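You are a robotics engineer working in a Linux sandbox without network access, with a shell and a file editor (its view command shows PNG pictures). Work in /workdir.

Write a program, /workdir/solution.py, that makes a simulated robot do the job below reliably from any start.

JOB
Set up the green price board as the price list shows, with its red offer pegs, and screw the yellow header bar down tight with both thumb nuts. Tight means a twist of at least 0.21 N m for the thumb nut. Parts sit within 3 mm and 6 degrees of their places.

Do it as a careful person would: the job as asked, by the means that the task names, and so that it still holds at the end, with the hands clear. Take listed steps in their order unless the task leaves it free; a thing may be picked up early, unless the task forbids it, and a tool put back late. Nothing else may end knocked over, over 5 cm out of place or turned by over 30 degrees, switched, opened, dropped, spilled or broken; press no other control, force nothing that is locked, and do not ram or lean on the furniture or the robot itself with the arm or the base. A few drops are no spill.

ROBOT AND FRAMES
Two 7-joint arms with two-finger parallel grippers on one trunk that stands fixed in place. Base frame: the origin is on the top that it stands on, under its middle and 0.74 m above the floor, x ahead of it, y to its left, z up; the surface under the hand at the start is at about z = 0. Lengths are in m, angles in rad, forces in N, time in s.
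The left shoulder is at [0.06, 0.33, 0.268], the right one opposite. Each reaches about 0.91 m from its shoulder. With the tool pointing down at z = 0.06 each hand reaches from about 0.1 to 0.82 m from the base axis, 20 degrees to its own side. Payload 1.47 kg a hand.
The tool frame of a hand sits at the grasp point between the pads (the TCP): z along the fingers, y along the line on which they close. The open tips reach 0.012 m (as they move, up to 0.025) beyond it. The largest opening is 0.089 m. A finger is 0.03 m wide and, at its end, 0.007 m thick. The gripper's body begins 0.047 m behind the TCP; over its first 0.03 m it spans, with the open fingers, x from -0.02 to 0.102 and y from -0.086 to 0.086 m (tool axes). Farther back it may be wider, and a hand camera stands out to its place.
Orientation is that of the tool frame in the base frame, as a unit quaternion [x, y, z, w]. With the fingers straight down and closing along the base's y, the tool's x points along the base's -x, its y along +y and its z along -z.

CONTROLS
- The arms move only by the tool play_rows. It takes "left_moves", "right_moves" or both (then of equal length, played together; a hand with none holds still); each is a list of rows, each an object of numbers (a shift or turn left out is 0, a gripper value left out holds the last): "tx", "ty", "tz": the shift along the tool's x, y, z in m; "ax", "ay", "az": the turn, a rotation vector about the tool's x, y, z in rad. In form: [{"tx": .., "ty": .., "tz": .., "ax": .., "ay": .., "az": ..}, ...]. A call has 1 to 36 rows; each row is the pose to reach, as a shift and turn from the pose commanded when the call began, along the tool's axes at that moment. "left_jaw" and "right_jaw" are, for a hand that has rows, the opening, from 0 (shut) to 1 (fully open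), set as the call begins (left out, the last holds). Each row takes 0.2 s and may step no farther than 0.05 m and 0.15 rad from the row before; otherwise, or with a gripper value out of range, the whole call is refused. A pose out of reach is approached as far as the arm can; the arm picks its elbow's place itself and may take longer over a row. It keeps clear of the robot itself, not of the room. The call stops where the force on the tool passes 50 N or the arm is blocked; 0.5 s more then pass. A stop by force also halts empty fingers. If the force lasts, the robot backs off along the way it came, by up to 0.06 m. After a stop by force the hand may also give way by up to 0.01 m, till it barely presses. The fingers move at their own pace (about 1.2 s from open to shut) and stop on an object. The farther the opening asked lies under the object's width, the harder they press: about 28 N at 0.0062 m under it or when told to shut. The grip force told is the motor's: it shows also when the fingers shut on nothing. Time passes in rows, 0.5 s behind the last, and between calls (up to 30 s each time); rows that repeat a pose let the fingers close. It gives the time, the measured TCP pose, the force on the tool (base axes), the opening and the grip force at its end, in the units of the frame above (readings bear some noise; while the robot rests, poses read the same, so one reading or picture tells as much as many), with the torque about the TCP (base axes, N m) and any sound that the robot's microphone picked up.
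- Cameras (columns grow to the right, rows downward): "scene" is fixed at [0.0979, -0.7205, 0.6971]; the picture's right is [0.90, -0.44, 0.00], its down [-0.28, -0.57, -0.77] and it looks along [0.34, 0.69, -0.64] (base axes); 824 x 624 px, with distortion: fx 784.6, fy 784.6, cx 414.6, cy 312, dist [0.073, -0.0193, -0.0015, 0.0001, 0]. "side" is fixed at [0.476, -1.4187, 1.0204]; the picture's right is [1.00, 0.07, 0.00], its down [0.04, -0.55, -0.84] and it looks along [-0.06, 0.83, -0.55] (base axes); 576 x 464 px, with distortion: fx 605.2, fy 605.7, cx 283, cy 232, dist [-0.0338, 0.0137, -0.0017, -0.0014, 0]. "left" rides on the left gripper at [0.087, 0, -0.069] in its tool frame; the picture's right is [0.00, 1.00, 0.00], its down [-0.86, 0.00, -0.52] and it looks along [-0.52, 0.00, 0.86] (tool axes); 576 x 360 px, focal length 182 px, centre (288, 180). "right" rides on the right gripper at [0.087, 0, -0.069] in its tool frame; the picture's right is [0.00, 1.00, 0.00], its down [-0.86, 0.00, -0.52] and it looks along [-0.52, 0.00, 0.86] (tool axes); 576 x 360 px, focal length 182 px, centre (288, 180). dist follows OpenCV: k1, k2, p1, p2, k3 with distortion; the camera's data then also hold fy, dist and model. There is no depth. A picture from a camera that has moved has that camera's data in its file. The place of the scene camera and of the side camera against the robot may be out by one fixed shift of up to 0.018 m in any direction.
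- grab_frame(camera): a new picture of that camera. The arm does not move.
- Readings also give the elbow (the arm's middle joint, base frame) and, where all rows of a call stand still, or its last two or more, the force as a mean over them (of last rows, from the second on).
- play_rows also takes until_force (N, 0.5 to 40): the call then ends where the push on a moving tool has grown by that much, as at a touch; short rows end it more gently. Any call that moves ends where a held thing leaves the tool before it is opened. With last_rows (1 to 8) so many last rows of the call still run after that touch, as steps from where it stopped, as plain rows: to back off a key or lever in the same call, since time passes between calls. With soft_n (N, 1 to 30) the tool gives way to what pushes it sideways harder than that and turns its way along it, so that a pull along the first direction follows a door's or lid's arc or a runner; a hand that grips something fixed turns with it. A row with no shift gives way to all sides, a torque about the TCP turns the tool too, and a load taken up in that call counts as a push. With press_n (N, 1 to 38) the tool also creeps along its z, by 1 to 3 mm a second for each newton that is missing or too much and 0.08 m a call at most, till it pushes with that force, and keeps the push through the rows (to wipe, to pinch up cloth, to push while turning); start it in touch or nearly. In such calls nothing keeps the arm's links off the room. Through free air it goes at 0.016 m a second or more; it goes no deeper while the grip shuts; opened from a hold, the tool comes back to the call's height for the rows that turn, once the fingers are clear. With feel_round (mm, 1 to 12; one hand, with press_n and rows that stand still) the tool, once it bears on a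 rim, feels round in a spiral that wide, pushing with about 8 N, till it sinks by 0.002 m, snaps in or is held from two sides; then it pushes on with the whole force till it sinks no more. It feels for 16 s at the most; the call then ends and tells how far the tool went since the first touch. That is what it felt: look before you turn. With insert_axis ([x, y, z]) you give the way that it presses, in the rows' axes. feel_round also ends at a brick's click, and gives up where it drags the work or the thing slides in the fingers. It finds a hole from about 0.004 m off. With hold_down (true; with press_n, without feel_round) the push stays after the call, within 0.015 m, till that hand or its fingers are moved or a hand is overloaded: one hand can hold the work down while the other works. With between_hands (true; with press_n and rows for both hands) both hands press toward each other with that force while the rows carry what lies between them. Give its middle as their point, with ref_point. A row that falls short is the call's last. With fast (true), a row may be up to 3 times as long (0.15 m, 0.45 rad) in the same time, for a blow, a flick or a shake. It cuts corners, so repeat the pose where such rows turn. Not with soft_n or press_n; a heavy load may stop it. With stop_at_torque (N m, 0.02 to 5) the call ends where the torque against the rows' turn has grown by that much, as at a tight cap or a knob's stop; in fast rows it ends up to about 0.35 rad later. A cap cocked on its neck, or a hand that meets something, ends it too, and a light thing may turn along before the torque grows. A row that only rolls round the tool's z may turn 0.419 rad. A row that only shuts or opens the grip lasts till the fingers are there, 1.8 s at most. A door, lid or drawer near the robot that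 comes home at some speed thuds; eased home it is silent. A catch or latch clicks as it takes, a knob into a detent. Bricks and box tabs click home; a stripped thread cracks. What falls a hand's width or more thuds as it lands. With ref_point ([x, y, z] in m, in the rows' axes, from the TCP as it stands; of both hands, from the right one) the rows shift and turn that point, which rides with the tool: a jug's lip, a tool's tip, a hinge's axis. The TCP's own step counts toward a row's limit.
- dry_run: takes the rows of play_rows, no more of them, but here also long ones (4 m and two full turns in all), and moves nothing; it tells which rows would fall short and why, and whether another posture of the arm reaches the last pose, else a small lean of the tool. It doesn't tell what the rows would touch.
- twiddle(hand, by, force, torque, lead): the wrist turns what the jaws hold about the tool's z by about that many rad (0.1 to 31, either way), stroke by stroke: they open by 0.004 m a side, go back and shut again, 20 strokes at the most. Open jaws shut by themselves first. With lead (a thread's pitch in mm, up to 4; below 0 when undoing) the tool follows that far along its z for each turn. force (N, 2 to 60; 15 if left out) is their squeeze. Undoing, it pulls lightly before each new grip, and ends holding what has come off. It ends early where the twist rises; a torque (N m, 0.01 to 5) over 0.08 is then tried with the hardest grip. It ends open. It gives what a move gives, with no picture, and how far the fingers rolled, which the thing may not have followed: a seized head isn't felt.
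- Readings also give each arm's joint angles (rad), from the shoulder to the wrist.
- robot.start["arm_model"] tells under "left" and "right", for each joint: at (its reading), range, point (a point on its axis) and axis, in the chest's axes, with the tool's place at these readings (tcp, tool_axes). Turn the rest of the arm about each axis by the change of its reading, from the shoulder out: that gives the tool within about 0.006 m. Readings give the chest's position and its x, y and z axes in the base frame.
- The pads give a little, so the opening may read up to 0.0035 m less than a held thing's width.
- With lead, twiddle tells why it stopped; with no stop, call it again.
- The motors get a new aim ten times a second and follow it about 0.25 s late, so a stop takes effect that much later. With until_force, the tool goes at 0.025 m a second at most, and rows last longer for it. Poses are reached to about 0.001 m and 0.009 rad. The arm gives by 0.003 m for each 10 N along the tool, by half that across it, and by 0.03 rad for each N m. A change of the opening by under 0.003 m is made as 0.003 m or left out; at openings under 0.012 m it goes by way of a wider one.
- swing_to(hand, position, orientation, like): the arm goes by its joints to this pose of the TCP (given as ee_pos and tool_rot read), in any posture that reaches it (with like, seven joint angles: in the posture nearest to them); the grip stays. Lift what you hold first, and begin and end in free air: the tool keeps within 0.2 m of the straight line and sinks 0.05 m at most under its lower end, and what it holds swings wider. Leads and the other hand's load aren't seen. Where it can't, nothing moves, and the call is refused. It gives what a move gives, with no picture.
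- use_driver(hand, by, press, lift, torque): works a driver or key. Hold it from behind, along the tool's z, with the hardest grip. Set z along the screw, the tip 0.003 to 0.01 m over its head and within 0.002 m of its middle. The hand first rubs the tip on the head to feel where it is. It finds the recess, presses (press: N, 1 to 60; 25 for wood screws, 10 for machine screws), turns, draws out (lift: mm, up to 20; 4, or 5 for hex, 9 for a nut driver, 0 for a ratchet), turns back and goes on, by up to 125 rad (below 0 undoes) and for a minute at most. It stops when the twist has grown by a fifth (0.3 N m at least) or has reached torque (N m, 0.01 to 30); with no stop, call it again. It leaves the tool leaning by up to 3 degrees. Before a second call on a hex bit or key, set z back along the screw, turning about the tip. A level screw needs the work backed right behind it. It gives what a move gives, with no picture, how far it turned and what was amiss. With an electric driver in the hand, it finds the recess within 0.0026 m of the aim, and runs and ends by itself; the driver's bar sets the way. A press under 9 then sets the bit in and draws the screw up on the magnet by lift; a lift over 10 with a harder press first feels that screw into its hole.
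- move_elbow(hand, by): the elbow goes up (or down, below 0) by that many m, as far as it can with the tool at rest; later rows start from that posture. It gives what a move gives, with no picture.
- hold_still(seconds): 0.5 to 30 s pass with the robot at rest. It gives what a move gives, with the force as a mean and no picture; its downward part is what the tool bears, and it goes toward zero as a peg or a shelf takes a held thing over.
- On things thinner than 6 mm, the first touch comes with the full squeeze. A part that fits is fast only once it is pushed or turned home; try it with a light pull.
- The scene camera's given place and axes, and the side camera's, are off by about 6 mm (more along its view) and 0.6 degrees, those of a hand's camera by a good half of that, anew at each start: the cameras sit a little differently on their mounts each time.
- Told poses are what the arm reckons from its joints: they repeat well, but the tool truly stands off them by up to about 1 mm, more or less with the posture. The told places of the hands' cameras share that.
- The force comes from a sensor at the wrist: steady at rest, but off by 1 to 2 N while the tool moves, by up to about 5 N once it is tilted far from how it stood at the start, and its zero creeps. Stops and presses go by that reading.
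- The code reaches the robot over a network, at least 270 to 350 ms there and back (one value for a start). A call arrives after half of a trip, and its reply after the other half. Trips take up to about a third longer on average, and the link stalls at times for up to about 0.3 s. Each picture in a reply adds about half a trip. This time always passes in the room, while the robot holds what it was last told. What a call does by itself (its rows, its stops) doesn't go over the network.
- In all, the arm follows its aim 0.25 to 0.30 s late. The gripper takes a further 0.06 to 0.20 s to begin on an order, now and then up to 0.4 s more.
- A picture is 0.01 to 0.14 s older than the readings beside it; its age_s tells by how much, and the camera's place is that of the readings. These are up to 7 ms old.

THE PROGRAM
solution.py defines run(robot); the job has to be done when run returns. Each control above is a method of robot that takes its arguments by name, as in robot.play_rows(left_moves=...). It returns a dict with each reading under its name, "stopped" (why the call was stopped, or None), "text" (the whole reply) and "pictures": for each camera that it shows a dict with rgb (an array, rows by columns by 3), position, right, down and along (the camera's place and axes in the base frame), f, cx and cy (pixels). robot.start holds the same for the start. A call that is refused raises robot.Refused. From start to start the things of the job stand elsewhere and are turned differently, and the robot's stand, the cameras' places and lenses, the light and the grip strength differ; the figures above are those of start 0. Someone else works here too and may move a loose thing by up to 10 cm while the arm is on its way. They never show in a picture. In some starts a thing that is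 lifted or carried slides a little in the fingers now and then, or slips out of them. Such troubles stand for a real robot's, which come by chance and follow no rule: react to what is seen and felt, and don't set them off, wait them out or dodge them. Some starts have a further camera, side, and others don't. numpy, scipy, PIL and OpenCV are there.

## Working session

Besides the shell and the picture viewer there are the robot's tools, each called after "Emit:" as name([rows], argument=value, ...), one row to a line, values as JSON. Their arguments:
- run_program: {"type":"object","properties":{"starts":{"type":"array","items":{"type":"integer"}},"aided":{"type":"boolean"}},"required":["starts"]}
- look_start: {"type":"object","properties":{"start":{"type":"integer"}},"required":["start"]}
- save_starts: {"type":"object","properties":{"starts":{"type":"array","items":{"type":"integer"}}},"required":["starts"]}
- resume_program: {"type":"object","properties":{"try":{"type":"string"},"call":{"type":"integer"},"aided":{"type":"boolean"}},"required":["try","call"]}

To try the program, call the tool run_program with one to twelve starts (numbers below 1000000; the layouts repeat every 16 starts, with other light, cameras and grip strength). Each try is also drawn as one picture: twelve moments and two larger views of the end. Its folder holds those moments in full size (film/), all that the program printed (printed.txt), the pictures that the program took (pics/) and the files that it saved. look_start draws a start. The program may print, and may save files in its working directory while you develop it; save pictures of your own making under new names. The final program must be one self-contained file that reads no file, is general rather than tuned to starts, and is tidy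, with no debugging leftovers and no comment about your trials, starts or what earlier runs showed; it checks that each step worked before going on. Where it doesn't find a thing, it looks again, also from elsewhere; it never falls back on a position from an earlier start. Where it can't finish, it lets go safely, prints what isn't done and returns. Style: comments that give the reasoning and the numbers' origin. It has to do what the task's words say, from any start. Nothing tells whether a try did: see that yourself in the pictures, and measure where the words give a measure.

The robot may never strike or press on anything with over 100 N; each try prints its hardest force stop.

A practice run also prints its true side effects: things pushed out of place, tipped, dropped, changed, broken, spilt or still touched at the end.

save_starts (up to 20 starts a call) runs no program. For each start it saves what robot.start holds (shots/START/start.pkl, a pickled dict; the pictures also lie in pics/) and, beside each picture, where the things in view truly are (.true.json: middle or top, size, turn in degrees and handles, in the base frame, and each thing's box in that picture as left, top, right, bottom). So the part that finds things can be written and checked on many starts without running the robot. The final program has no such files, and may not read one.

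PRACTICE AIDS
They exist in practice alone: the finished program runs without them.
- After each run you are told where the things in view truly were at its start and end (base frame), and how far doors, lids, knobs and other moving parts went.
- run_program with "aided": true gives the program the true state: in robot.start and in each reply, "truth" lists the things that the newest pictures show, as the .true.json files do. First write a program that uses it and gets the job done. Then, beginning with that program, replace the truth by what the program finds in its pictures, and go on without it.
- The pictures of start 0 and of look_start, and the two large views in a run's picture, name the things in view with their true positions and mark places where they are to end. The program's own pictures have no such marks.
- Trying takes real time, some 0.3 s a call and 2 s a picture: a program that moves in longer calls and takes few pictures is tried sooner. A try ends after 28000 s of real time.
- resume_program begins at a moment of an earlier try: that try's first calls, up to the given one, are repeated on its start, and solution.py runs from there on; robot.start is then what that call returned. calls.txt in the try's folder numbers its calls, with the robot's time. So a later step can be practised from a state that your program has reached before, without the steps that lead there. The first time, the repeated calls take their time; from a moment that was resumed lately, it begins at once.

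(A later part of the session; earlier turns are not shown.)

```bash
cd /workdir; cat src/35_prints.py src/40_find.py src/45_fallen.py
```

```text
# --------------------------------------------------------------------------------------
# Telling the parts apart. The prints were traced from close pictures, 1.25 mm to a character.
# --------------------------------------------------------------------------------------

PRINTS = {
    tuple("01234"): """
|            |            |            |            |            |
|   .+++.    |      ++.   |   ..++..   |   ..++..   |    ++++++  |
|  +######.  |     +##+   |  .######.  |  ++####+.  |    +#####  |
| .#######+  |   .+###+   | .+#######. | .#######+  |   .######  |
| +###++###. |  .#####+   | .###++###+ | +###++###. |   +######  |
| +##+  ###+ |  .#+###+   | +##+  +##+ | +##.  +##. |   +#++###  |
| ###+  +##+ |  .. ###+   | +##+  +##+ | .++.  +##. |   ##+.###  |
| ###+  +##+ |     ###+   | +##+  +##+ |      .+##. |  .##..###  |
| ###+  +##+ |     ###+   | .++.  +##+ |     .+##+. |  +## .###  |
| ###.  +##+ |     ###+   |      .###. |     +###.  |  +#+ .###  |
| ###.  +##+ |     ###+   |      +##+  |     +###.  | .##+ .###  |
| ###.  +##+ |     ###+   |     .###.  |     .+##+  | .##. .###  |
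| ###.  +##+ |     ###+   |    .+##+   |      .+##. | +##  .###  |
| +##+  +##+ |     ###+   |    +##+    | ...   +##. | +#+  .###  |
| +##+  +##+ |     ###+   |   +###.    | +#+.  +##. |.###..+###+ |
| +##+  +##+ |     ###+   |  .###.     |.+##.  +##. |.########## |
| +##+  ###+ |     ###+   |  +##+      | +##. .+##. |.########## |
| +###++###. |     ###+   | .###++..+. | +##+++###. |.++++++###+ |
| .#######+  |     ###+   | +########+ | .#######+  |      .###  |
|  +#####+.  |     ###+   | +########+ |  +#####+.  |      .###  |
|   ..++.    |     ++++   | .++++++++. |   ..++.    |      .+++  |
|            |            |            |            |            |""",
    tuple("56789"): """
|            |            |            |            |            |
| .++++++++. |   ......   | .......... |   ..++..   |    ....    |
| +########. |  .#####+.  | +########+ |  .+####+.  |  .+####+.  |
| +########. |  +######+. | +########+ |  +######+  |  +######+. |
| +##+.....  | .##+..+##. | .+++++###+ | .###++###. | .###++###. |
| .##+       | +##+  +##. |      .###. | .##+  +##. | .##+  +##+ |
| .##+       | +##.  .... |      +##+  | .##+  +##. | +##+  .##+ |
| .###+##+.  | +##+       |     .###+  | .##+..+##. | +##+  .##+ |
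| .#######+  | +##+       |     +###.  | .+##++##+. | +##+  +##+ |
| .###++###. | +##+++++.  |     +##+   |  .######.  | +##+  +##+ |
| .##+  +##+ | +#######+. |    .###.   |  .######.  | .###++###+ |
|  ..   +##+ | +###++###. |    +##+    |  +##++##+  | .+#######+ |
|       +##+ | +##+  +##+ |   .+##+    | .##+..+##. |  .+++++##+ |
| ...   +##+ | +##+  +##+ |   .###.    | .##+  +##. |       +##+ |
| +##.  +##+ | +##.  +##+ |   +###     | .##+  +##. |       +##+ |
| +##.  +##+ | +##.  +##+ |   +##+     | .##+  +##. | ....  .##+ |
| +##+  +##+ | +##+  +##. |  .###.     | .##+..+##. | .##+  +##+ |
| +###++###. | .###++###. |  .###.     | .###++###. | .##+..+##. |
| .#######+  | .+######+  |  +###.     |  +######+  | .+######+  |
|  +#####+.  |  .+####+.  |  +###      |  .+####+.  |  .+#####.  |
|   ..++.    |    ....    |  ++++      |    .++.    |   ......   |
|            |            |            |            |            |""",
    ("pine", "softener", "drink mix"): """
|     ..+..  .. ..   .  ....+.     |                                      |                                        |
|     +#++## +# +#.  #. #+++..     |                                      |                                        |
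|     ++  .# +# +##  #. #.         |                                      |  .    .                                |
|     ++  +# +# ++++ #. #+...      | ...  .+.  ..............    ... .... | +#+#..#++# # #+ +.#..#.  .#. #+.+ #..+ |
|     +####. +# +. # #. #++++      |+#+#.+#+#++#+++###+##+++#+.++##+.+#+#.| +. .#.+  #.# ##.+.++#.   .#+ #+.+ .#+  |
|     ++     +# +. ++#. #.         |+#+..#. +#+#.  .#. #+..+##.++#...+..++| ++  #.###. # +.++.+##.   .+++++.+  #+  |
|     +#     +# ++  ##. #+....     | .+#+#. .#+##+ .#. #++.++++#+#++.+### | ++ ++.+ +. # # +#.+..#   ..+#.+.# +++. |
|     .+     .+ ..  .+. .++++.     |++.#.#+.#+++   .#  #+..++.##+#...+..+.| +##+ .+  + + +  +.+. .+  ...+ ..+..  + |
|                                  | ++.  ++. ..    .  ++++.. ...+++..  ..|                                        |
|                                  |                                      |                                        |
|                                  |                                      |                                        |
|                               .. |               +.   ..                |           ++#.+##.++#.                 |
| +###+ .###  +##+              +. |              .#+   #.                |             + # ++# .+  .#+#           |
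| #.    #. #. #. #.    . .. ..  +. |               ++   +.                |            +. # ++# .+  +. #           |
| #++.  #  ++.#  ++    #++#++#. +. |               ++   +.                |            #  #.++#.+.  +..#           |
| ++.#+ #  ++.#  ++    #  #. ++ ++ |              .##.  ##++              |           .+  .#+ .#+    ++#           |
|    .# #  ++.#  +.    #  #. ++ +. |                      .               |                         .+++           |
| +. +# #. #. #. #.    #  #. ++ ++ |                                      |                          ..            |
| +###. .##+  +##+     #  #. ++ ++ |                                      |                                        |
|                                  |                                      |                                        |""",
    ("bar",): """
|                                                                                          |
| .+++++  .+++  .+++..   +.+.  +. .++.++  .++.      ..+..  ..+... ...  ...    ....   ...   |
| +#####.+####+ .#####. .####..##..#+.#+ .####.     +####. +####+ .#+ .+##+. .###+  +###+  |
| +####+.##++##..#++##+ .####. +#..#+ ++ +#++#+     ++++#+ .+++++..#+ ++++#+ .++++ .+++++. |
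|   +#.  ##..##..#+ +#+ .#++#. +#++#. ++ +#. ##.    ++..++..#. +#..#+ ++  ++ .+.   .+. ++. |
|  .##+  ##..##..#+ +#+ .#++#+ .##++. ++ +#+        +#. ++..#. +#..#. ++. ++ ++.   .++.    |
|   ##+ .##..##..#+ +#+ +#++#+ .+##+     .##+       +#..#+..+++++ .#. ++. .. .++..  +#+    |
|   ##+ .##..##..#+ +#+ +#+.#+  +##+      +##+      +#++#+ +++++. .#. ++.    .++#+  .+#+.  |
|   ##+ .##..##..#+ +#+ +#..#+  +##.       .##+     +#+##. +#+.++ .#. ++.    .++++   .+++  |
|  .##+ .##..##..#+ +#+ +#..#+  +##.     .. +##.    +#.    +#. ++ .#. ++. ++ .+.    . .++. |
|  .##+  ##..##..## +#+ +#++##. .##.     ##. ##.    +#.    +#+ ++ .#..++. ++ .+.   .#. ++. |
|  .##+  ##..##..#+ +#+.+#####. .##      +#. ##.    +#.    +#+ ++ .#..++. ++ .+.   .+. .+. |
|  .##+  ###### .#####+.##..##. .##      +#++#+     +#.    +#+ ++ .#+ ++++++ .++++..+++++. |
|  .##+  .####+ .#####..##  +#. .##.     .####+     +#.    +#+ +#..#+ .+##+. .#+++. ++##+  |
|   .+.   ....  .....  ...  ...  ..        ...      ..     ... ..  ..   ..   .....    .    |
|                                                                                          |"""}

PRINT_CELL = 1.25 * MM


class Lettering:
    """The prints that one shape can bear, on the face whose pose in the shape's frame is given."""

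    def __init__(self, face, columns, rows, labels, least):
        self.face, self.window, self.labels, self.least = face, (rows, columns), list(labels) * 2, least
        inks = {}
        for names, text in PRINTS.items():
            lines = [row.split("|")[1:-1] for row in text.strip().split("\n")]
            for name, art in zip(names, zip(*lines)):
                inks[name] = np.float32([[" .+#".index(mark) for mark in row] for row in art])
        papers = []
        # Each print is kept sharp and blurred; else a far 9 or 0 would look most like an 8.
        for blur, label in itertools.product((0.8, 1.6), labels):
            margins = [((size - part) // 2,) * 2 for size, part in zip(self.window, inks[label].shape)]
            papers.append(-cv2.GaussianBlur(np.pad(inks[label], margins), (0, 0), blur))
        self.papers = self.patterns(np.array(papers))

    def patterns(self, patches):
        patches = patches.reshape(-1, np.prod(self.window))
        return unit(patches - patches.mean(1, keepdims=True))

    def compare(self, view, mask, face, slack=1, scale=1.0):
        """The best matching print within slack cells of a face: correlation, label and shift."""
        rows, columns = (np.arange(size + 2 * slack) - (size - 1) / 2 - slack for size in self.window)
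        cell = PRINT_CELL * scale
        uv = view.project(place(face, grid(-rows, columns, [0.0])[:, :, 0][..., [1, 0, 2]] * cell))
        patch, seen = pixels(view.smooth(cell, face[:3, 3]), uv), pixels(mask, uv, 0) > 0
        if seen.mean() < 0.7 or unit(view.eye - face[:3, 3]) @ face[:3, 2] < 0.3:
            return 0.0, None, np.zeros(3)
        patch[~seen] = np.median(patch[seen])
        windows = np.lib.stride_tricks.sliding_window_view(patch, self.window)
        scores = self.patterns(windows) @ self.papers.T
        best, label = np.unravel_index(scores.argmax(), scores.shape)
        down, right = np.array(divmod(best, 2 * slack + 1)) - slack
        return scores.max(), self.labels[label], np.array([right, -down, 0]) * cell


# The last number is the least correlation that counts: between those of true and of chance matches.
LETTERING = {NUMBER: Lettering(SLOPE, 18, 24, "0123456789", 0.88),
             NAME: Lettering(SLOPE, 42, 24, ("pine", "softener", "drink mix"), 0.74),
             BAR: Lettering(frame((0, 0, 12 * MM)), 96, 20, ["bar"], 0.78)}


def guess_block(view, mask, shape, point):
    """Turn a block about a spot of print until its face matches: correlation and pose."""
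    lettering, pose = LETTERING[shape], flat(*point[:2])
    for yaws, slack in ((np.radians(np.arange(0, 360, 15)), 4), (np.radians([-8, -4, 0, 4, 8]), 1)):
        trials = [pose @ flat(0, 0, 0, yaw) for yaw in yaws]
        matches = [lettering.compare(view, mask, trial @ SLOPE, slack) for trial in trials]
        best = np.argmax([match[0] for match in matches])
        score, _, shift = matches[best]
        pose = trials[best] @ frame(shift)
    return score, pose


def hue_contrast(view, mask, shape, pose):
    """For a peg or a nut: the redness or yellowness of its top, and how much less lies round it."""
    hue, radius = view.red if shape is PEG else view.yellow, shape.size[0] / 2 / MM
    top = place(pose, circle(0, 0, shape.size[2] / MM, radius - 3.5) * MM)
    middle = view.project(top).mean(0)
    outline = view.project(place(pose, shape.points[shape.showing(place(inv(pose), view.eye), True)]))
    around = middle + (outline - middle) * 1.15 + 2 * unit(outline - middle)
    if view.sample(mask, top, 0).mean() < 0.7:
        return 0.0, 0.0
    # Glare may bleach the top, but then not the side.
    inside = max(np.median(view.sample(hue, top)), np.percentile(pixels(hue, middle + (outline - middle) * 0.8), 70))
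    return inside, inside - np.percentile(pixels(hue, around), 65)


def examine(view, mask, shape, pose):
    """Fit a shape near a pose and see what it is. None if it is not there."""
    if shape in LETTERING:
        found = fit([view], [mask], shape, pose, ON_TABLE, (3, 2, 1.2))
        match, label, _ = LETTERING[shape].compare(view, mask, found.pose @ LETTERING[shape].face)
        good = match > LETTERING[shape].least and match + found.support > 1.45
    else:
        found = fit([view], [mask], shape, pose, ROUND_ON_TABLE, (5, 3, 2, 1.2))
        label = "peg" if shape is PEG else "nut"
        inside, match = hue_contrast(view, mask, shape, found.pose)
        good = inside > 0.3 and match > 0.15 and found.support > 0.65 and match + found.support > 1.08
    if DEBUG: DEBUG(view, shape, label, found, match, good)  #DBG
    if good:
        return Thing(label, shape, found.pose, match + found.support, length(view.eye - found.pose[:3, 3]))


def spots(view, mask):
    """Where a picture has print, red discs and holes in yellow, seen as from above."""
    cell = 1.5 * MM
    points = grid(*[view.eye[k] + np.arange(-0.33, 0.33, cell) for k in (0, 1)], [0.02])[:, :, 0]
    usable = view.sample(mask, points, 0) * (length(points - view.eye) < min(0.45, 2 * view.eye[2]))
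    grey, red, yellow = (view.sample(image, points) for image in (view.grey, view.red, view.yellow))

    def peaks(image, least, height):
        rays = points[(image == ndimage.maximum_filter(image, 13)) & (image * usable > least)] - view.eye
        return view.eye + rays * (height - view.eye[2]) / rays[:, 2:]

    paper = cv2.morphologyEx(grey, cv2.MORPH_CLOSE, np.ones((6, 6), np.uint8))
    ink = np.clip((paper - grey) / (paper + 20) - 0.1, 0, 1) * usable
    ring = np.uint8(np.abs(length(grid(*[np.arange(-7, 8) * cell] * 2)) - 8.5 * MM) < 1.2 * MM)
    holes = ((1 - cv2.GaussianBlur(grey, (0, 0), 1.2) / (cv2.erode(grey, ring) + 1))
             * (cv2.erode(yellow, ring) > 0.2))
    return (peaks(cv2.GaussianBlur(ink, (0, 0), 4.5), 0.015, 26 * MM),
            peaks(cv2.GaussianBlur(red, (0, 0), 4), 0.3, 18 * MM), peaks(holes, 0.12, 14 * MM))


def find_parts(view, known, blockers, board):
    """The parts that stand on the table in a picture; known ones are looked for where they were."""
    mask = view.open_pixels(blockers)
    prints, reds, holes = spots(view, mask * view.open_pixels([board]))
    guesses = [(thing.shape, thing.pose) for thing in known]
    for point in prints:
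        for shape in (NUMBER, NAME):
            score, pose = guess_block(view, mask, shape, point)
            guesses += [(shape, pose)] * int(score > LETTERING[shape].least - 0.12)
    guesses += [(PEG, flat(*point[:2])) for point in reds] + [(NUT, flat(*point[:2])) for point in holes]
    guesses += [(BAR, flat(*(a + b)[:2] / 2, 0, np.arctan2(*(b - a)[1::-1])))
                for a, b in itertools.permutations(holes, 2) if abs(length(b - a) - 0.16) < 0.008]
    things = []
    found = filter(None, (examine(view, mask, shape, pose) for shape, pose in guesses))
    for thing in sorted(found, key=lambda each: -each.score):
        if not any(thing.overlaps(other) for other in things):
            things.append(thing)
    return things


def read_list(views, sheet):
    """What the list shows: (label, x, y in mm on the board) for each block and peg; None if unclear."""
    masks, wanted = [view.open_pixels() for view in views], []
    for list_y, y in zip(LIST_ROWS, ROWS):
        for shape, list_x, x in zip((NAME, NUMBER, NUMBER, NUMBER), (LIST_NAME_X,) + LIST_DIGIT_X, (NAME_X,) + DIGIT_X):
            # A tile is 41.5 mm high and a block's face 32.3 mm, and the print is scaled alike.
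            face = sheet @ frame((list_x * MM, list_y * MM, 0))
            score, label, _ = max((LETTERING[shape].compare(view, mask, face, 2, 41.5 / 32.3)
                                   for view, mask in zip(views, masks)), key=lambda match: match[0])
            if score < 0.6:
                return None
            wanted.append((label, x, y))
        dot = place(sheet, circle(LIST_PEG_X, list_y, 0, 6) * MM)
        reds = [np.median(view.sample(view.red, dot)) for view, mask in zip(views, masks)
                if view.sample(mask, dot, 0).all()]
        if not reds:
            return None
        wanted += [("peg", PEG_X, y)] * int(np.median(reds) > 0.25)
    return wanted


# --------------------------------------------------------------------------------------
# Finding a part that has fallen, and may lie any way round and on top of others
# --------------------------------------------------------------------------------------

# log(red / green) and log(green / blue), less those of the table; for vivid things, their paler spots.
TINTS = {"table": (0, 0), "board": (-0.6, -0.09), "number": (-0.19, -0.2), "pine": (-0.14, 0.03),
         "softener": (0, -0.5), "drink mix": (0.2, 0.5), "peg": (0.7, -0.08), "nut": (0.05, 1.0), "bar": (0.05, 1.0)}
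LOOK_ALIKES = ({"nut", "bar", "drink mix"}, {"bar", "peg"})  # brass in the shade, and red print
SURE = 0.7  # true poses get 0.7 to 0.95 of their edges matched, and chance ones up to 0.65


def evidence(view, room, label):
    """1 where a picture has a part's colour, -1 where it has another, 0 where known things interfere."""
    def kind(name):
        return name if name in TINTS else "number"

    alike = {kind(label)}.union(*(group for group in LOOK_ALIKES if label in group))
    tints = view.tint - room.table_tint(view)
    misses = {name: length(tints - tint) for name, tint in TINTS.items()}
    others = np.min([miss for name, miss in misses.items() if name not in alike], 0)
    signs = np.clip((others - misses[kind(label)]) / 0.06, -1, 1).astype(np.float32)
    signs[(view.grey < 25) & (signs < 0) & (view.green < 0)] = 0  # too dark to have a colour
    signs = cv2.morphologyEx(signs, cv2.MORPH_CLOSE, np.ones((4, 4), np.uint8))
    for thing in room.parts():
        covered = np.zeros(signs.shape, np.uint8)
        view.paint(covered, place(thing.pose, thing.shape.points))
        covered = cv2.dilate(covered, np.ones((3, 3), np.uint8)) > 0
        signs[covered] = np.maximum(signs[covered], 0) * (kind(thing.label) not in alike)
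    return signs * view.open_pixels([sheet_box(room.sheet)])


def likely_poses(shape, filled, point, count=10):
    """Unlike poses near a point that keep a shape within the space that the pictures allow."""
    chance, cell = np.random.default_rng(0), 2 * MM
    steps = np.arange(-1, 1, cell / (shape.size[0] + 0.02)) * (shape.size[0] + 0.02)
    heights = np.arange(-0.01, 0.1, cell)
    volume = ndimage.gaussian_filter(filled(grid(point[0] + steps, point[1] + steps, heights)), 0.8)
    origin = np.array([point[0] + steps[0], point[1] + steps[0], heights[0]])
    probes = shape.points[chance.permutation(len(shape.points))[:60]] - shape.middle
    probes -= MM * np.sign(probes)

    def merit(turns, middles):
        cells = (probes @ turns.as_matrix().transpose(0, 2, 1) + middles[:, None] - origin) / cell
        values = ndimage.map_coordinates(volume, np.moveaxis(cells, 2, 0), order=0, cval=-1)
        # Of two poses that fit alike, the lower one is the likelier.
        return values.mean(1) - 3 * middles[:, 2]

    turns = Rotation.from_quat(chance.normal(size=(20000, 4)))
    middles = point + chance.normal(size=(20000, 3)) * (0.2 * shape.size[0], 0.2 * shape.size[0], 4 * MM)
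    best = np.argsort(-merit(turns, middles))[:120]
    turns, middles = turns[best], middles[best]
    for spread in np.geomspace(4 * MM, 0.7 * MM, 8):
        parents = np.repeat(np.arange(120), 40)
        nudges = chance.normal(size=(len(parents), 6)) * spread * (np.arange(len(parents)) % 40 > 0)[:, None]
        turns = turns[parents] * Rotation.from_rotvec(nudges[:, 3:] / (length(shape.size) - shape.size) / 1.2)
        middles = middles[parents] + nudges[:, :3]
        merits = merit(turns, middles).reshape(120, 40)
        best = np.arange(120) * 40 + merits.argmax(1)
        turns, middles = turns[best], middles[best]
    poses, axes = [], slice(0 if shape in LETTERING else 2, 3)
    for k in np.argsort(-merits.max(1)):
        pose = frame(middles[k], turns[k].as_rotvec()) @ frame(-shape.middle)
        if len(poses) < count and all(np.abs(pose - other)[:3, axes].max() > 0.3 for other in poses):
            poses.append(pose)
    return poses


def rival_poses(shape, pose, floors):
    """Poses that take up nearly the same space as a given one: turned over, or come to rest."""
    turns = Rotation.create_group("O" if shape is NUMBER else "D4" if shape is NAME else "D2", "X")
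    poses = [pose @ frame(shape.middle, turn) @ frame(-shape.middle) for turn in turns.as_rotvec()]
    x, y, _ = place(pose, shape.middle)
    level = pose[:3, np.abs(pose[2, :3]).argmin()]
    for floor, rest in itertools.product(floors, rests(shape)):
        count = 4 if shape in LETTERING else 1 if abs(rest[2, 2]) > 0.9 else 8
        yaws = np.arctan2(level[1], level[0]) + np.arange(count) * 2 * np.pi / count
        poses += [flat(x, y, floor, yaw) @ rest for yaw in yaws]
    return poses


def best_pose(views, masks, lost, filled, fits):
    """Of several fits, the one that explains most: edges, colour and print."""
    shape, most = lost.shape, max(each.count for each in fits) + 1

    def merit(match):
        inner = place(match.pose, shape.middle + 0.9 * (shape.points - shape.middle))
        total = (match.support - 0.4) * match.count / most + 0.3 * filled(inner).mean()
        if shape in LETTERING:
            prints = [LETTERING[shape].compare(view, mask, match.pose @ LETTERING[shape].face, 2)
                      for view, mask in zip(views, masks)]
            scores = [score * (label == lost.label) for score, label, _ in prints if label]
            total += 0.4 * (max(scores) - 0.5) if scores else 0
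        return total

    return max(sorted(fits, key=lambda each: -each.support)[:20], key=merit)


def find_fallen(views, room, lost):
    """The best match for a lost part within 25 cm of where it was; its score is its edges' support.

    Colour tells which space it may take up in all pictures at once, and edges tell the rest.
    """
    shape, maps = lost.shape, [evidence(view, room, lost.label) for view in views]
    masks = [view.open_pixels([sheet_box(room.sheet)]) for view in views]
    # The board counts as solid up to the floors of its pockets.
    solids = [Box(room.board, BOARD.size / 2 * (1, 1, 0) + UP * POCKET_FLOOR)] + [each.box() for each in room.parts()]

    def filled(points):
        signs = np.array([view.sample(signs, points, 0) for view, signs in zip(views, maps)])
        share = (signs.sum(0) + np.minimum(signs, 0).sum(0)) / np.maximum(np.abs(signs).sum(0), 3)
        share, hopeful = np.where(points[..., 2] < -MM, -1, np.maximum(share, -1)), share > -1
        for box in solids:
            share[hopeful] = np.where(distance_to(box, points[hopeful]) < -3 * MM, -1, share[hopeful])
        return share

    def settle(poses):
        return [fit(views, masks, shape, pose, ANY_WAY, (4, 3, 2, 1.2)) for pose in poses]

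    steps, (x, y, _) = np.arange(-0.25, 0.25, 4 * MM), lost.middle()
    points = grid(x + steps, y + steps, np.arange(2 * MM, 0.075, 4 * MM))
    bulk = ndimage.gaussian_filter(np.maximum(filled(points), 0), 1.6, mode="constant")
    peaks = (bulk == ndimage.maximum_filter(bulk, 9 if shape is not BAR else 41)) & (bulk > 0.15)
    points, bulk = points[peaks], bulk[peaks]
    # Near places come first, and those where something tall stood before come last.
    bulk *= np.exp(-length(points - (x, y, 0)) / 0.2) / (1 + 2 * (room.height_at(points) > 0.08))
    best = Thing(lost.label, shape, lost.pose)
    for peak in points[np.argsort(-bulk)[:4]]:
        floors = (POCKET_FLOOR, BOARD_TOP) if distance_to(room.board_box(), peak * (1, 1, 0)) < 0 else (0,)
        fits = settle(likely_poses(shape, filled, peak))
        for _ in range(2):
            match = best_pose(views, masks, lost, filled, fits)
            fits += settle(rival_poses(shape, match.pose, floors))
            if gap(match.pose, best_pose(views, masks, lost, filled, fits).pose)[0] < 2 * MM:
                break
        match = best_pose(views, masks, lost, filled, fits)
        if match.support > best.score and filled(place(match.pose, shape.middle[None]))[0] > -0.5:
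            best = Thing(lost.label, shape, squared(shape, match.pose), match.support)
        if best.score > SURE:
            break
    return best


def squared(shape, pose):
    """A round part's pose with its y axis level, which is the way to grip it."""
    if shape in LETTERING or abs(pose[2, 2]) > 0.99:
        return pose
    level = unit(np.cross(UP, pose[:3, 2]))
    return from_axes(pose[:3, 3], [np.cross(level, pose[:3, 2]), level, pose[:3, 2]])
```

```bash
cd /workdir; cat src/50_arm.py src/60_room.py
```

```text
# --------------------------------------------------------------------------------------
# The arms
# --------------------------------------------------------------------------------------

class Arm:
    """One arm: its kinematics, the room that it takes up, and its moves."""

    def __init__(self, robot, side):
        self.robot, self.side, self.reading = robot, side, robot.start
        model = robot.start["arm_model"][side]
        chest = from_axes(robot.start["chest position"], robot.start["chest axes"])
        self.zero, self.limits = np.array(model["at"]), np.array(model["range"])
        self.points = place(chest, model["point"])
        self.axes = unit(np.array(model["axis"]) @ chest[:3, :3].T)
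        self.tool = chest @ from_axes(model["tcp"], model["tool_axes"])
        self.base = self.points[0, :2]
        self.sign = np.sign(self.base[1])
        self.aim = self.measured()
        self.resting = self.joints()  # its posture while the other arm works
        self.held = None              # the part between its fingers, in the tool's frame
        self.least_opening = 0.0      # below this, the fingers have lost that part
        camera = robot.start["pictures"][side]
        self.mount = inv(self.aim) @ from_axes(camera["position"], [camera[way] for way in ("right", "down", "along")])

    def read(self, name):
        return self.reading[f"{self.side}_{name}"]

    def measured(self):
        return frame(self.read("ee_pos"), Rotation.from_quat(self.read("tool_rot")).as_rotvec())

    def joints(self):
        return np.array(self.read("joint angles"))

    def forward(self, angles):
        """Tool poses, joint points and joint axes for rows of joint angles."""
        moved = np.tile(np.eye(4), (len(angles), 1, 1))
        points, axes = [], []
        for point, axis, angle in zip(self.points, self.axes, (angles - self.zero).T):
            points.append(moved[:, :3, :3] @ point + moved[:, :3, 3])
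            axes.append(moved[:, :3, :3] @ axis)
            joint = np.tile(np.eye(4), (len(angles), 1, 1))
            joint[:, :3, :3] = Rotation.from_rotvec(angle[:, None] * axis).as_matrix()
            joint[:, :3, 3] = point - joint[:, :3, :3] @ point
            moved = moved @ joint
        return moved @ self.tool, np.stack(points, 1), np.stack(axes, 1)

    def roll_sense(self):
        """1 if a roll about the tool's z winds the last joint up, else -1."""
        return np.sign(self.axes[6] @ self.tool[:3, 2])

    def bearing(self, poses):
        offset = poses[..., :2, 3] - self.base
        return np.arctan2(offset[..., 1], offset[..., 0])

    def inverse(self, poses):
        """Joint angles with the elbow right above the arm's line, and their room to the limits."""
        angles = np.tile([0.0, 0.1, 0.0, 2.1, 0.0, 1.0, 0.0], (len(poses), 1))
        angles[:, 0] = self.axes[0, 2] * wrap(self.bearing(poses)
                                              - self.bearing(self.forward(angles[:1])[0]))
        tools, _, axes = self.forward(angles)
        roll = np.arctan2(-poses[:, 0, 1], poses[:, 1, 1]) - np.arctan2(-tools[:, 0, 1], tools[:, 1, 1])
        angles[:, 6] = np.sign(axes[:, 6, 2]) * roll
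        free = [0, 1, 3, 4, 5, 6]
        for _ in range(25):
            tools, points, axes = self.forward(angles)
            turn = turn_of(poses[:, :3, :3] @ tools[:, :3, :3].transpose(0, 2, 1))
            error = np.hstack([poses[:, :3, 3] - tools[:, :3, 3], 0.3 * turn])
            if length(error).max() < 0.5 * MM:
                break
            rates = np.concatenate([np.cross(axes, tools[:, None, :3, 3] - points), 0.3 * axes], 2)[:, free]
            step = np.linalg.solve(rates @ rates.transpose(0, 2, 1) + 1e-4 * np.eye(6),
                                   rates @ error[..., None])[..., 0]
            angles[:, free] += step / np.maximum(1, np.abs(step).max(1, keepdims=True) / 0.4)
        angles[:, 6] = wrap(angles[:, 6])
        spare = np.minimum(angles - self.limits[:, 0], self.limits[:, 1] - angles)
        # Near the end of its last joint the arm swings its elbow aside, so that one keeps more.
        spare[:, 6] -= 0.15
        return angles, np.where(length(error) < MM, spare.min(1), -1.0)

    def balls(self, angles):
        """Balls (centres, radii) round the upper arm, forearm, wrist and gripper body.

        The motor housings stand out to one side of the shoulder and the elbow; both sides
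        are covered, since the two arms are not built as mirror images.
        """
        tools, points, axes = self.forward(angles)
        shoulder, elbow, wrist, flange = points[:, 0], points[:, 3], points[:, 4], points[:, 6]
        down = tools[:, :3, 2]
        centres = [shoulder + side * 0.07 * axes[:, 1] for side in (-1, 1)]
        centres += [shoulder + t * (elbow - shoulder) for t in (0.35, 0.65)]
        centres += [elbow + side * 0.06 * axes[:, 3] for side in (-1, 1)]
        centres += [elbow + t * (wrist - elbow) for t in (0.25, 0.5, 0.75)]
        centres += [wrist + side * 0.04 * axes[:, 5] for side in (-1, 1)]
        centres += [flange + reach * down for reach in (-0.097, -0.05, 0.0, 0.04)]
        radii = [0.055] * 2 + [0.07] * 2 + [0.055] * 2 + [0.075, 0.06, 0.05] + [0.048] * 2 + [0.05] * 4
        return np.stack(centres, 1), np.array(radii)

    def sweep(self, start, roll, goal):
        """Poses from start to goal, round the arm's own column, turning the way the wrist can.

        roll is the last joint's angle at the start.
        """
        ends = []
        for pose in (start, goal):
            yaw = yaw_of(pose)
            ends.append([length(pose[:2, 3] - self.base), self.bearing(pose), pose[2, 3], yaw,
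                         *turn_of(inv(tool_pose(0, 0, 0, yaw)) @ pose)])
        first, change = np.array(ends[0]), np.diff(ends, axis=0)[0]
        angles, _ = self.inverse(goal[None])
        rough = change[1] + np.sign(self.forward(angles)[2][0, 6, 2]) * (angles[0, 6] - roll)
        change[3] = rough + wrap(change[3] - rough)
        way = length([change[0], change[1] * max(ends[0][0], ends[1][0]), change[2]])
        count = int(max(way / 0.035, (abs(change[3]) + length(change[4:])) / 0.14)) + 1
        poses = []
        for t in np.arange(1, count + 1) / count:
            radius, bearing, z, yaw, *lean = first + t * change
            x, y = self.base + radius * np.array([np.cos(bearing), np.sin(bearing)])
            poses.append(tool_pose(x, y, z, yaw) @ frame(turn=lean))
        return np.array(poses)

    def rows(self, poses):
        steps = inv(self.aim) @ poses
        turns = turn_of(steps)
        # Past half a turn a rotation vector flips, and the robot would go the other way round.
        for before, turn in zip(turns, turns[1:]):
            if length(turn - before) > np.pi:
                turn -= 2 * np.pi * unit(turn)
        return [dict(zip(("tx", "ty", "tz", "ax", "ay", "az"), map(float, row)))
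                for row in np.hstack([steps[:, :3, 3], turns])]

    def play(self, rows, goal, opening=None, **options):
        """Play rows that end at goal, and keep track of the pose that is then commanded."""
        if opening is not None:
            options[f"{self.side}_jaw"] = min(1.0, opening / FULL_OPENING)
        self.reading = self.robot.play_rows(**{f"{self.side}_moves": rows}, **options)
        # The tool goes in steps of about 1 mm and 0.009 rad, so a smaller miss is half chance;
        # a larger one means that the commanded pose itself is no longer the goal.
        miss = inv(goal) @ self.measured()
        shift, turn = miss[:3, 3], turn_of(miss)
        self.aim = goal @ frame(np.where(np.abs(shift) > MM, shift, shift / 2),
                                np.where(np.abs(turn) > 0.009, turn, turn / 2))
        if self.reading["stopped"] and "force on the tool changed" not in self.reading["stopped"]: log("  stopped", self.reading["stopped"][:150])  #DBG
        if self.held is not None and self.read("opening") < self.least_opening:
            raise Slipped(f"the {self.held.label} slipped out of the fingers")
        return length(shift) < 4 * MM and length(turn) < 0.04

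    def follow(self, poses, **options):
        """Go through the poses and settle; False where the tool was stopped or fell short."""
        poses = np.concatenate([poses, poses[-1:]])
        for part in np.array_split(poses, -(-len(poses) // 20)):
            if not self.play(self.rows(part), part[-1], **options) or self.reading["stopped"]:
                return False
        return True

    def move(self, goal, step=0.02, **options):
        return self.follow(line(self.aim, goal, step), **options)

    def stay(self, rows=1, **options):
        return self.play([{"tx": 0.0}] * rows, self.aim, **options)

    def roll(self, angle, step=0.4, **options):
        """Turn about the tool's own z; rows that do nothing else may be 0.419 rad long."""
        count = int(abs(angle) / step) + 1
        for part in np.array_split(np.full(count, angle / count), -(-count // 36)):
            rows = [{"az": float(turn)} for turn in part.cumsum()]
            self.play(rows, self.aim @ flat(0, 0, 0, part.sum()), **options)
            if self.reading["stopped"]:
                return False
        return True

    def set_opening(self, opening):
        self.stay(opening=opening)
        return self.read("opening")

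    def look(self):
        picture = self.robot.grab_frame(camera=self.side)["pictures"][self.side]
        return View(picture, self.measured(), self.read("opening"), self.mount)

    def can_follow(self, poses):
        """Ask the robot itself, which knows its own body, whether it reaches all the poses."""
        picked = poses[np.linspace(0, len(poses) - 1, min(len(poses), 20)).round().astype(int)]
        try:
            reply = self.robot.dry_run(**{f"{self.side}_moves": self.rows(picked)})
        except self.robot.Refused:
            return False
        if "fall short" in reply["text"]: log("  dry run", reply["text"][:300])  #DBG
        return "fall short" not in reply["text"]

    def raise_elbow(self):
        """The collision model has the elbow right above the arm's line, its highest place."""
        nominal = self.forward(self.inverse(self.aim[None])[0])[1][0, 3]
        astray = length(nominal - self.forward(self.joints()[None])[1][0, 3]) > 0.04
        if astray:
            self.reading = self.robot.move_elbow(hand=self.side, by=0.3)
        return astray


# --------------------------------------------------------------------------------------
# What stands where, and which moves keep clear of it
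# --------------------------------------------------------------------------------------

# The trunk's post, its plate and its mast, each as the two ends of an axis and a radius.
TRUNK = [((0, 0, 0), (0, 0, 0.06), 0.045), ((-0.09, 0, 0.105), (0.05, 0, 0.105), 0.03),
         ((0, 0, 0.11), (-0.13, 0, 0.7), 0.03)]


def distance_to_rod(a, b, radius, points):
    a, b = np.array(a), np.array(b)
    along = np.clip((points - a) @ (b - a) / ((b - a) @ (b - a)), 0, 1)
    return length(points - a - along[..., None] * (b - a)) - radius


class Room:
    """The price list, the board, the parts, and a map of how high anything else may stand."""

    CELL = 0.012

    def __init__(self, arms):
        self.arms, self.sheet, self.board = arms, None, None
        self.loose = []    # parts that lie about, in the base frame
        self.mounted = []  # parts that are in place, in the board's frame
        self.lost = []     # parts that are no longer where they were, at their last known poses
        self.voxels = grid(np.arange(-0.1, 0.95, self.CELL), np.arange(-0.85, 0.85, self.CELL),
                           np.arange(0.045, 0.3, 0.025))
        self.free = np.zeros(self.voxels.shape[:3], bool)
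        self.heights = np.zeros(self.voxels.shape[:2])
        self.bare = np.zeros(self.voxels.shape[:2], bool)

    def parts(self):
        """All known parts and the studs, in the base frame."""
        studs = [Thing("stud", STUD, flat(x * MM, y * MM, BOARD_TOP)) for x, y in STUDS]
        return self.loose + [Thing(each.label, each.shape, self.board @ each.pose) for each in studs + self.mounted]

    def board_box(self):
        return Thing("board", BOARD, self.board).box()

    def blockers(self, view=None, thing=None):
        """What may hide the table; with a view and a thing, what stands between the two."""
        parts = [each for each in self.parts() if not each.stands()] if thing is None else \
            [each for each in self.parts() if length(each.middle() - view.eye) < length(thing.middle() - view.eye) - 0.01]
        return [sheet_box(self.sheet)] + [each.box() for each in parts]

    def height_at(self, points):
        cells = np.round((points[..., :2] - self.voxels[0, 0, 0, :2]) / self.CELL).astype(int)
        cells = np.clip(cells, 0, np.array(self.heights.shape) - 1)
        return self.heights[cells[..., 0], cells[..., 1]]

    def table_tint(self, view):
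        """The table's colour, as it is round the board and where it was seen bare."""
        rings = place(self.board, np.vstack([circle(0, 0, 0, radius, 60) for radius in (0.16, 0.2, 0.25)]))
        points = np.vstack([rings, self.voxels[self.bare, 0][::7] * (1, 1, 0)])
        points = points[view.sample(view.open_pixels([sheet_box(self.sheet), self.board_box()]), points, 0) > 0]
        return np.median(view.sample(view.tint, points), 0) if len(points) > 30 else np.full(2, np.inf)

    def carve(self, view):
        """Air is free wherever a picture shows bare table, or the board, behind it."""
        mask = view.open_pixels([sheet_box(self.sheet)])
        # The table's tint varies by about 0.1 under shadows and glare; white and grey lie 0.2 off.
        tints = cv2.GaussianBlur(view.tint, (0, 0), 0.9) - self.table_tint(view)
        bare = np.uint8((np.abs(tints) < (0.12, 0.16)).all(2))
        floor = self.voxels[:, :, 0] * (1, 1, 0)
        self.bare |= (view.sample(bare * mask, floor, 0) > 0) & (length(floor - view.eye) < 0.45)
        view.paint(bare, hull_of(self.board_box()))
        bare = cv2.erode(bare * mask, np.ones((4, 4), np.uint8))
        self.free |= (view.sample(bare, self.voxels, 0) > 0) & (self.voxels[..., 2] < view.eye[2] - 0.02)
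        # Things stand on the table, so each column is taken up to its lowest free level.
        lowest = self.free.argmax(2)
        heights = np.where(self.free.any(2), self.voxels[0, 0, lowest, 2] * (lowest > 0), 0.29)
        self.heights = ndimage.maximum_filter(heights, 3)

    def confirm(self, views, thing):
        """Fit a loose part where it is thought to be; False only if the pictures show it gone."""
        masks = [view.open_pixels(self.blockers(view, thing)) for view in views]
        freedom = ROUND_ON_TABLE if thing.shape not in LETTERING and thing.stands() else ON_TABLE
        found = fit(views, masks, thing.shape, thing.pose, freedom, (3, 2, 1.2))
        distance = min(length(thing.middle() - view.eye) for view in views)
        if found.count > 30 and found.support > 0.65 and distance < thing.seen_from:
            thing.pose, thing.seen_from = found.pose, distance
        if found.count > 30 and found.support < 0.65: log("  confirm", thing.label, "%.2f" % found.support, found.count, xyz(thing.pose))  #DBG
        return found.count < 30 or found.support > 0.45

    def note(self, view):
        """Bring the loose parts up to date with a picture."""
        self.carve(view)
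        mask = view.open_pixels(self.blockers())
        seen = [thing for thing in self.loose if length(thing.middle() - view.eye) < 0.45
                and view.sample(mask, thing.middle(), 0) and thing.stands()]
        found = find_parts(view, seen, self.blockers(), self.board_box())
        for old in list(self.loose):
            distance = length(old.middle() - view.eye)
            same = [new for new in found if new.overlaps(old)]
            if same and (not old.stands() or old.seen_from < 0.8 * distance and gap(old.pose, same[0].pose)[0] < 8 * MM):
                found = [new for new in found if new not in same]
            elif same and same[0].label == old.label:
                old.pose, old.seen_from = same[0].pose, distance
                found.remove(same[0])
            elif same:
                self.loose.remove(old)
            elif distance < 0.22 and not self.confirm([view], old):
                self.loose.remove(old)
                self.lost.append(old)
        for new in found:
            # A part that someone has moved turns up within 10 cm of where it was.
            known = [old for old in self.lost if old.label == new.label and gap(old.pose, new.pose)[0] < 0.13]
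            self.lost = [old for old in self.lost if old not in known[:1]]
        self.loose += found

    def free_spots(self):
        """Places on the table with 4.5 cm of nothing round them, those between the arms first."""
        spots = self.voxels[ndimage.distance_transform_edt(self.bare) * self.CELL > 0.045, 0] * (1, 1, 0)
        for box in [self.board_box()] + [thing.box() for thing in self.loose]:
            spots = spots[distance_to(box, spots) > 0.045]
        spots = spots[distance_to(sheet_box(self.sheet), spots) > 0.1]
        while len(spots):
            best = spots[length(spots - (0.33, 0, 0)).argmin()]
            yield best
            spots = spots[length(spots - best) > 0.1]

    def judge(self, arm, poses, opening, held=None, ignore=None):
        """Room to spare (below 0: not to be done) and the share of the hand that may meet clutter."""
        angles, spare = arm.inverse(poses)
        if spare.min() < 0.02:
            return -1.0, 1.0
        points = hand_points(opening)
        if held is not None:
            points = np.vstack([points, place(held.pose, held.shape.points[::4])])
        hand = points @ poses[:, :3, :3].transpose(0, 2, 1) + poses[:, None, :3, 3]
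        balls, radii = arm.balls(angles)
        # The first six balls are the shoulder, the upper arm and the elbow.
        spots = np.concatenate([hand, balls[:, 6:]], 1)
        sizes = np.r_[np.zeros(len(points)), radii[6:]]
        rods = TRUNK + [((*each.base, 0), (*each.base, 0.27), 0.052) for each in self.arms]
        rooms = [(distance_to_rod(*rod, spots) - sizes).min() for rod in rods] + [hand[..., 2].min() - MM]
        other, = (each for each in self.arms if each is not arm)
        far, far_radii = other.balls(other.resting[None])
        rooms.append((length(balls[:, :, None] - far) - radii[:, None] - far_radii).min() - 0.03)
        if self.sheet is not None:
            rooms.append((distance_to(sheet_box(self.sheet), spots) - sizes).min() - 0.006)
            low = hand[hand[..., 2] < 0.09]
            boxes = [thing.box() for thing in self.parts() if thing is not ignore]
            rooms += [distance_to(box, low).min(initial=1) - MM for box in boxes + [self.board_box()]]
        crowded = self.height_at(spots) > spots[..., 2] - sizes
        return min(rooms), crowded.mean(1).max()

    def routes(self, arm, goal):
        """Ways to a goal, the shorter first: straight, or by way of higher and freer poses."""
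        def stops(pose):
            x, y = arm.base + 0.3 * unit(pose[:2, 3] - arm.base)
            return [[]] + [[lifted(pose, z - pose[2, 3])] for z in (0.17, 0.25, 0.34) if z > pose[2, 3] + 0.02] \
                + [[tool_pose(x, y, z, yaw_of(pose))] for z in (0.2, 0.34)]

        ways = [[arm.aim] + first + last + [goal] for first in stops(arm.aim) for last in stops(goal)]
        for way in sorted(ways, key=lambda poses: sum(gap(a, b)[0] + 0.01 for a, b in zip(poses, poses[1:]))):
            rolls = np.r_[arm.joints()[6], arm.inverse(np.array(way[1:]))[0][:, 6]]
            yield np.vstack([arm.sweep(a, roll, b) for a, roll, b in zip(way, rolls, way[1:])])

    def clear_routes(self, arm, goal, opening):
        """The ways to a goal that touch nothing known: the uncrowded ones first, the others after."""
        room, allowed = self.judge(arm, goal[None], opening, arm.held)
        if room < 0:
            return
        # The way out of a tight place can be no better than that place.
        room, crowding = self.judge(arm, arm.aim[None], opening, arm.held)
        least, allowed = (min(0, room), max(allowed, crowding)) if room > -1 else (0, allowed)
        crowded = []
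        for poses in self.routes(arm, goal):
            room, crowding = self.judge(arm, poses[min(1, len(poses) - 1):], opening, arm.held)
            if room >= least and crowding <= allowed:
                yield poses
            elif room >= least:
                crowded.append((crowding, poses))
        yield from (poses for _, poses in sorted(crowded, key=lambda each: each[0]))
```

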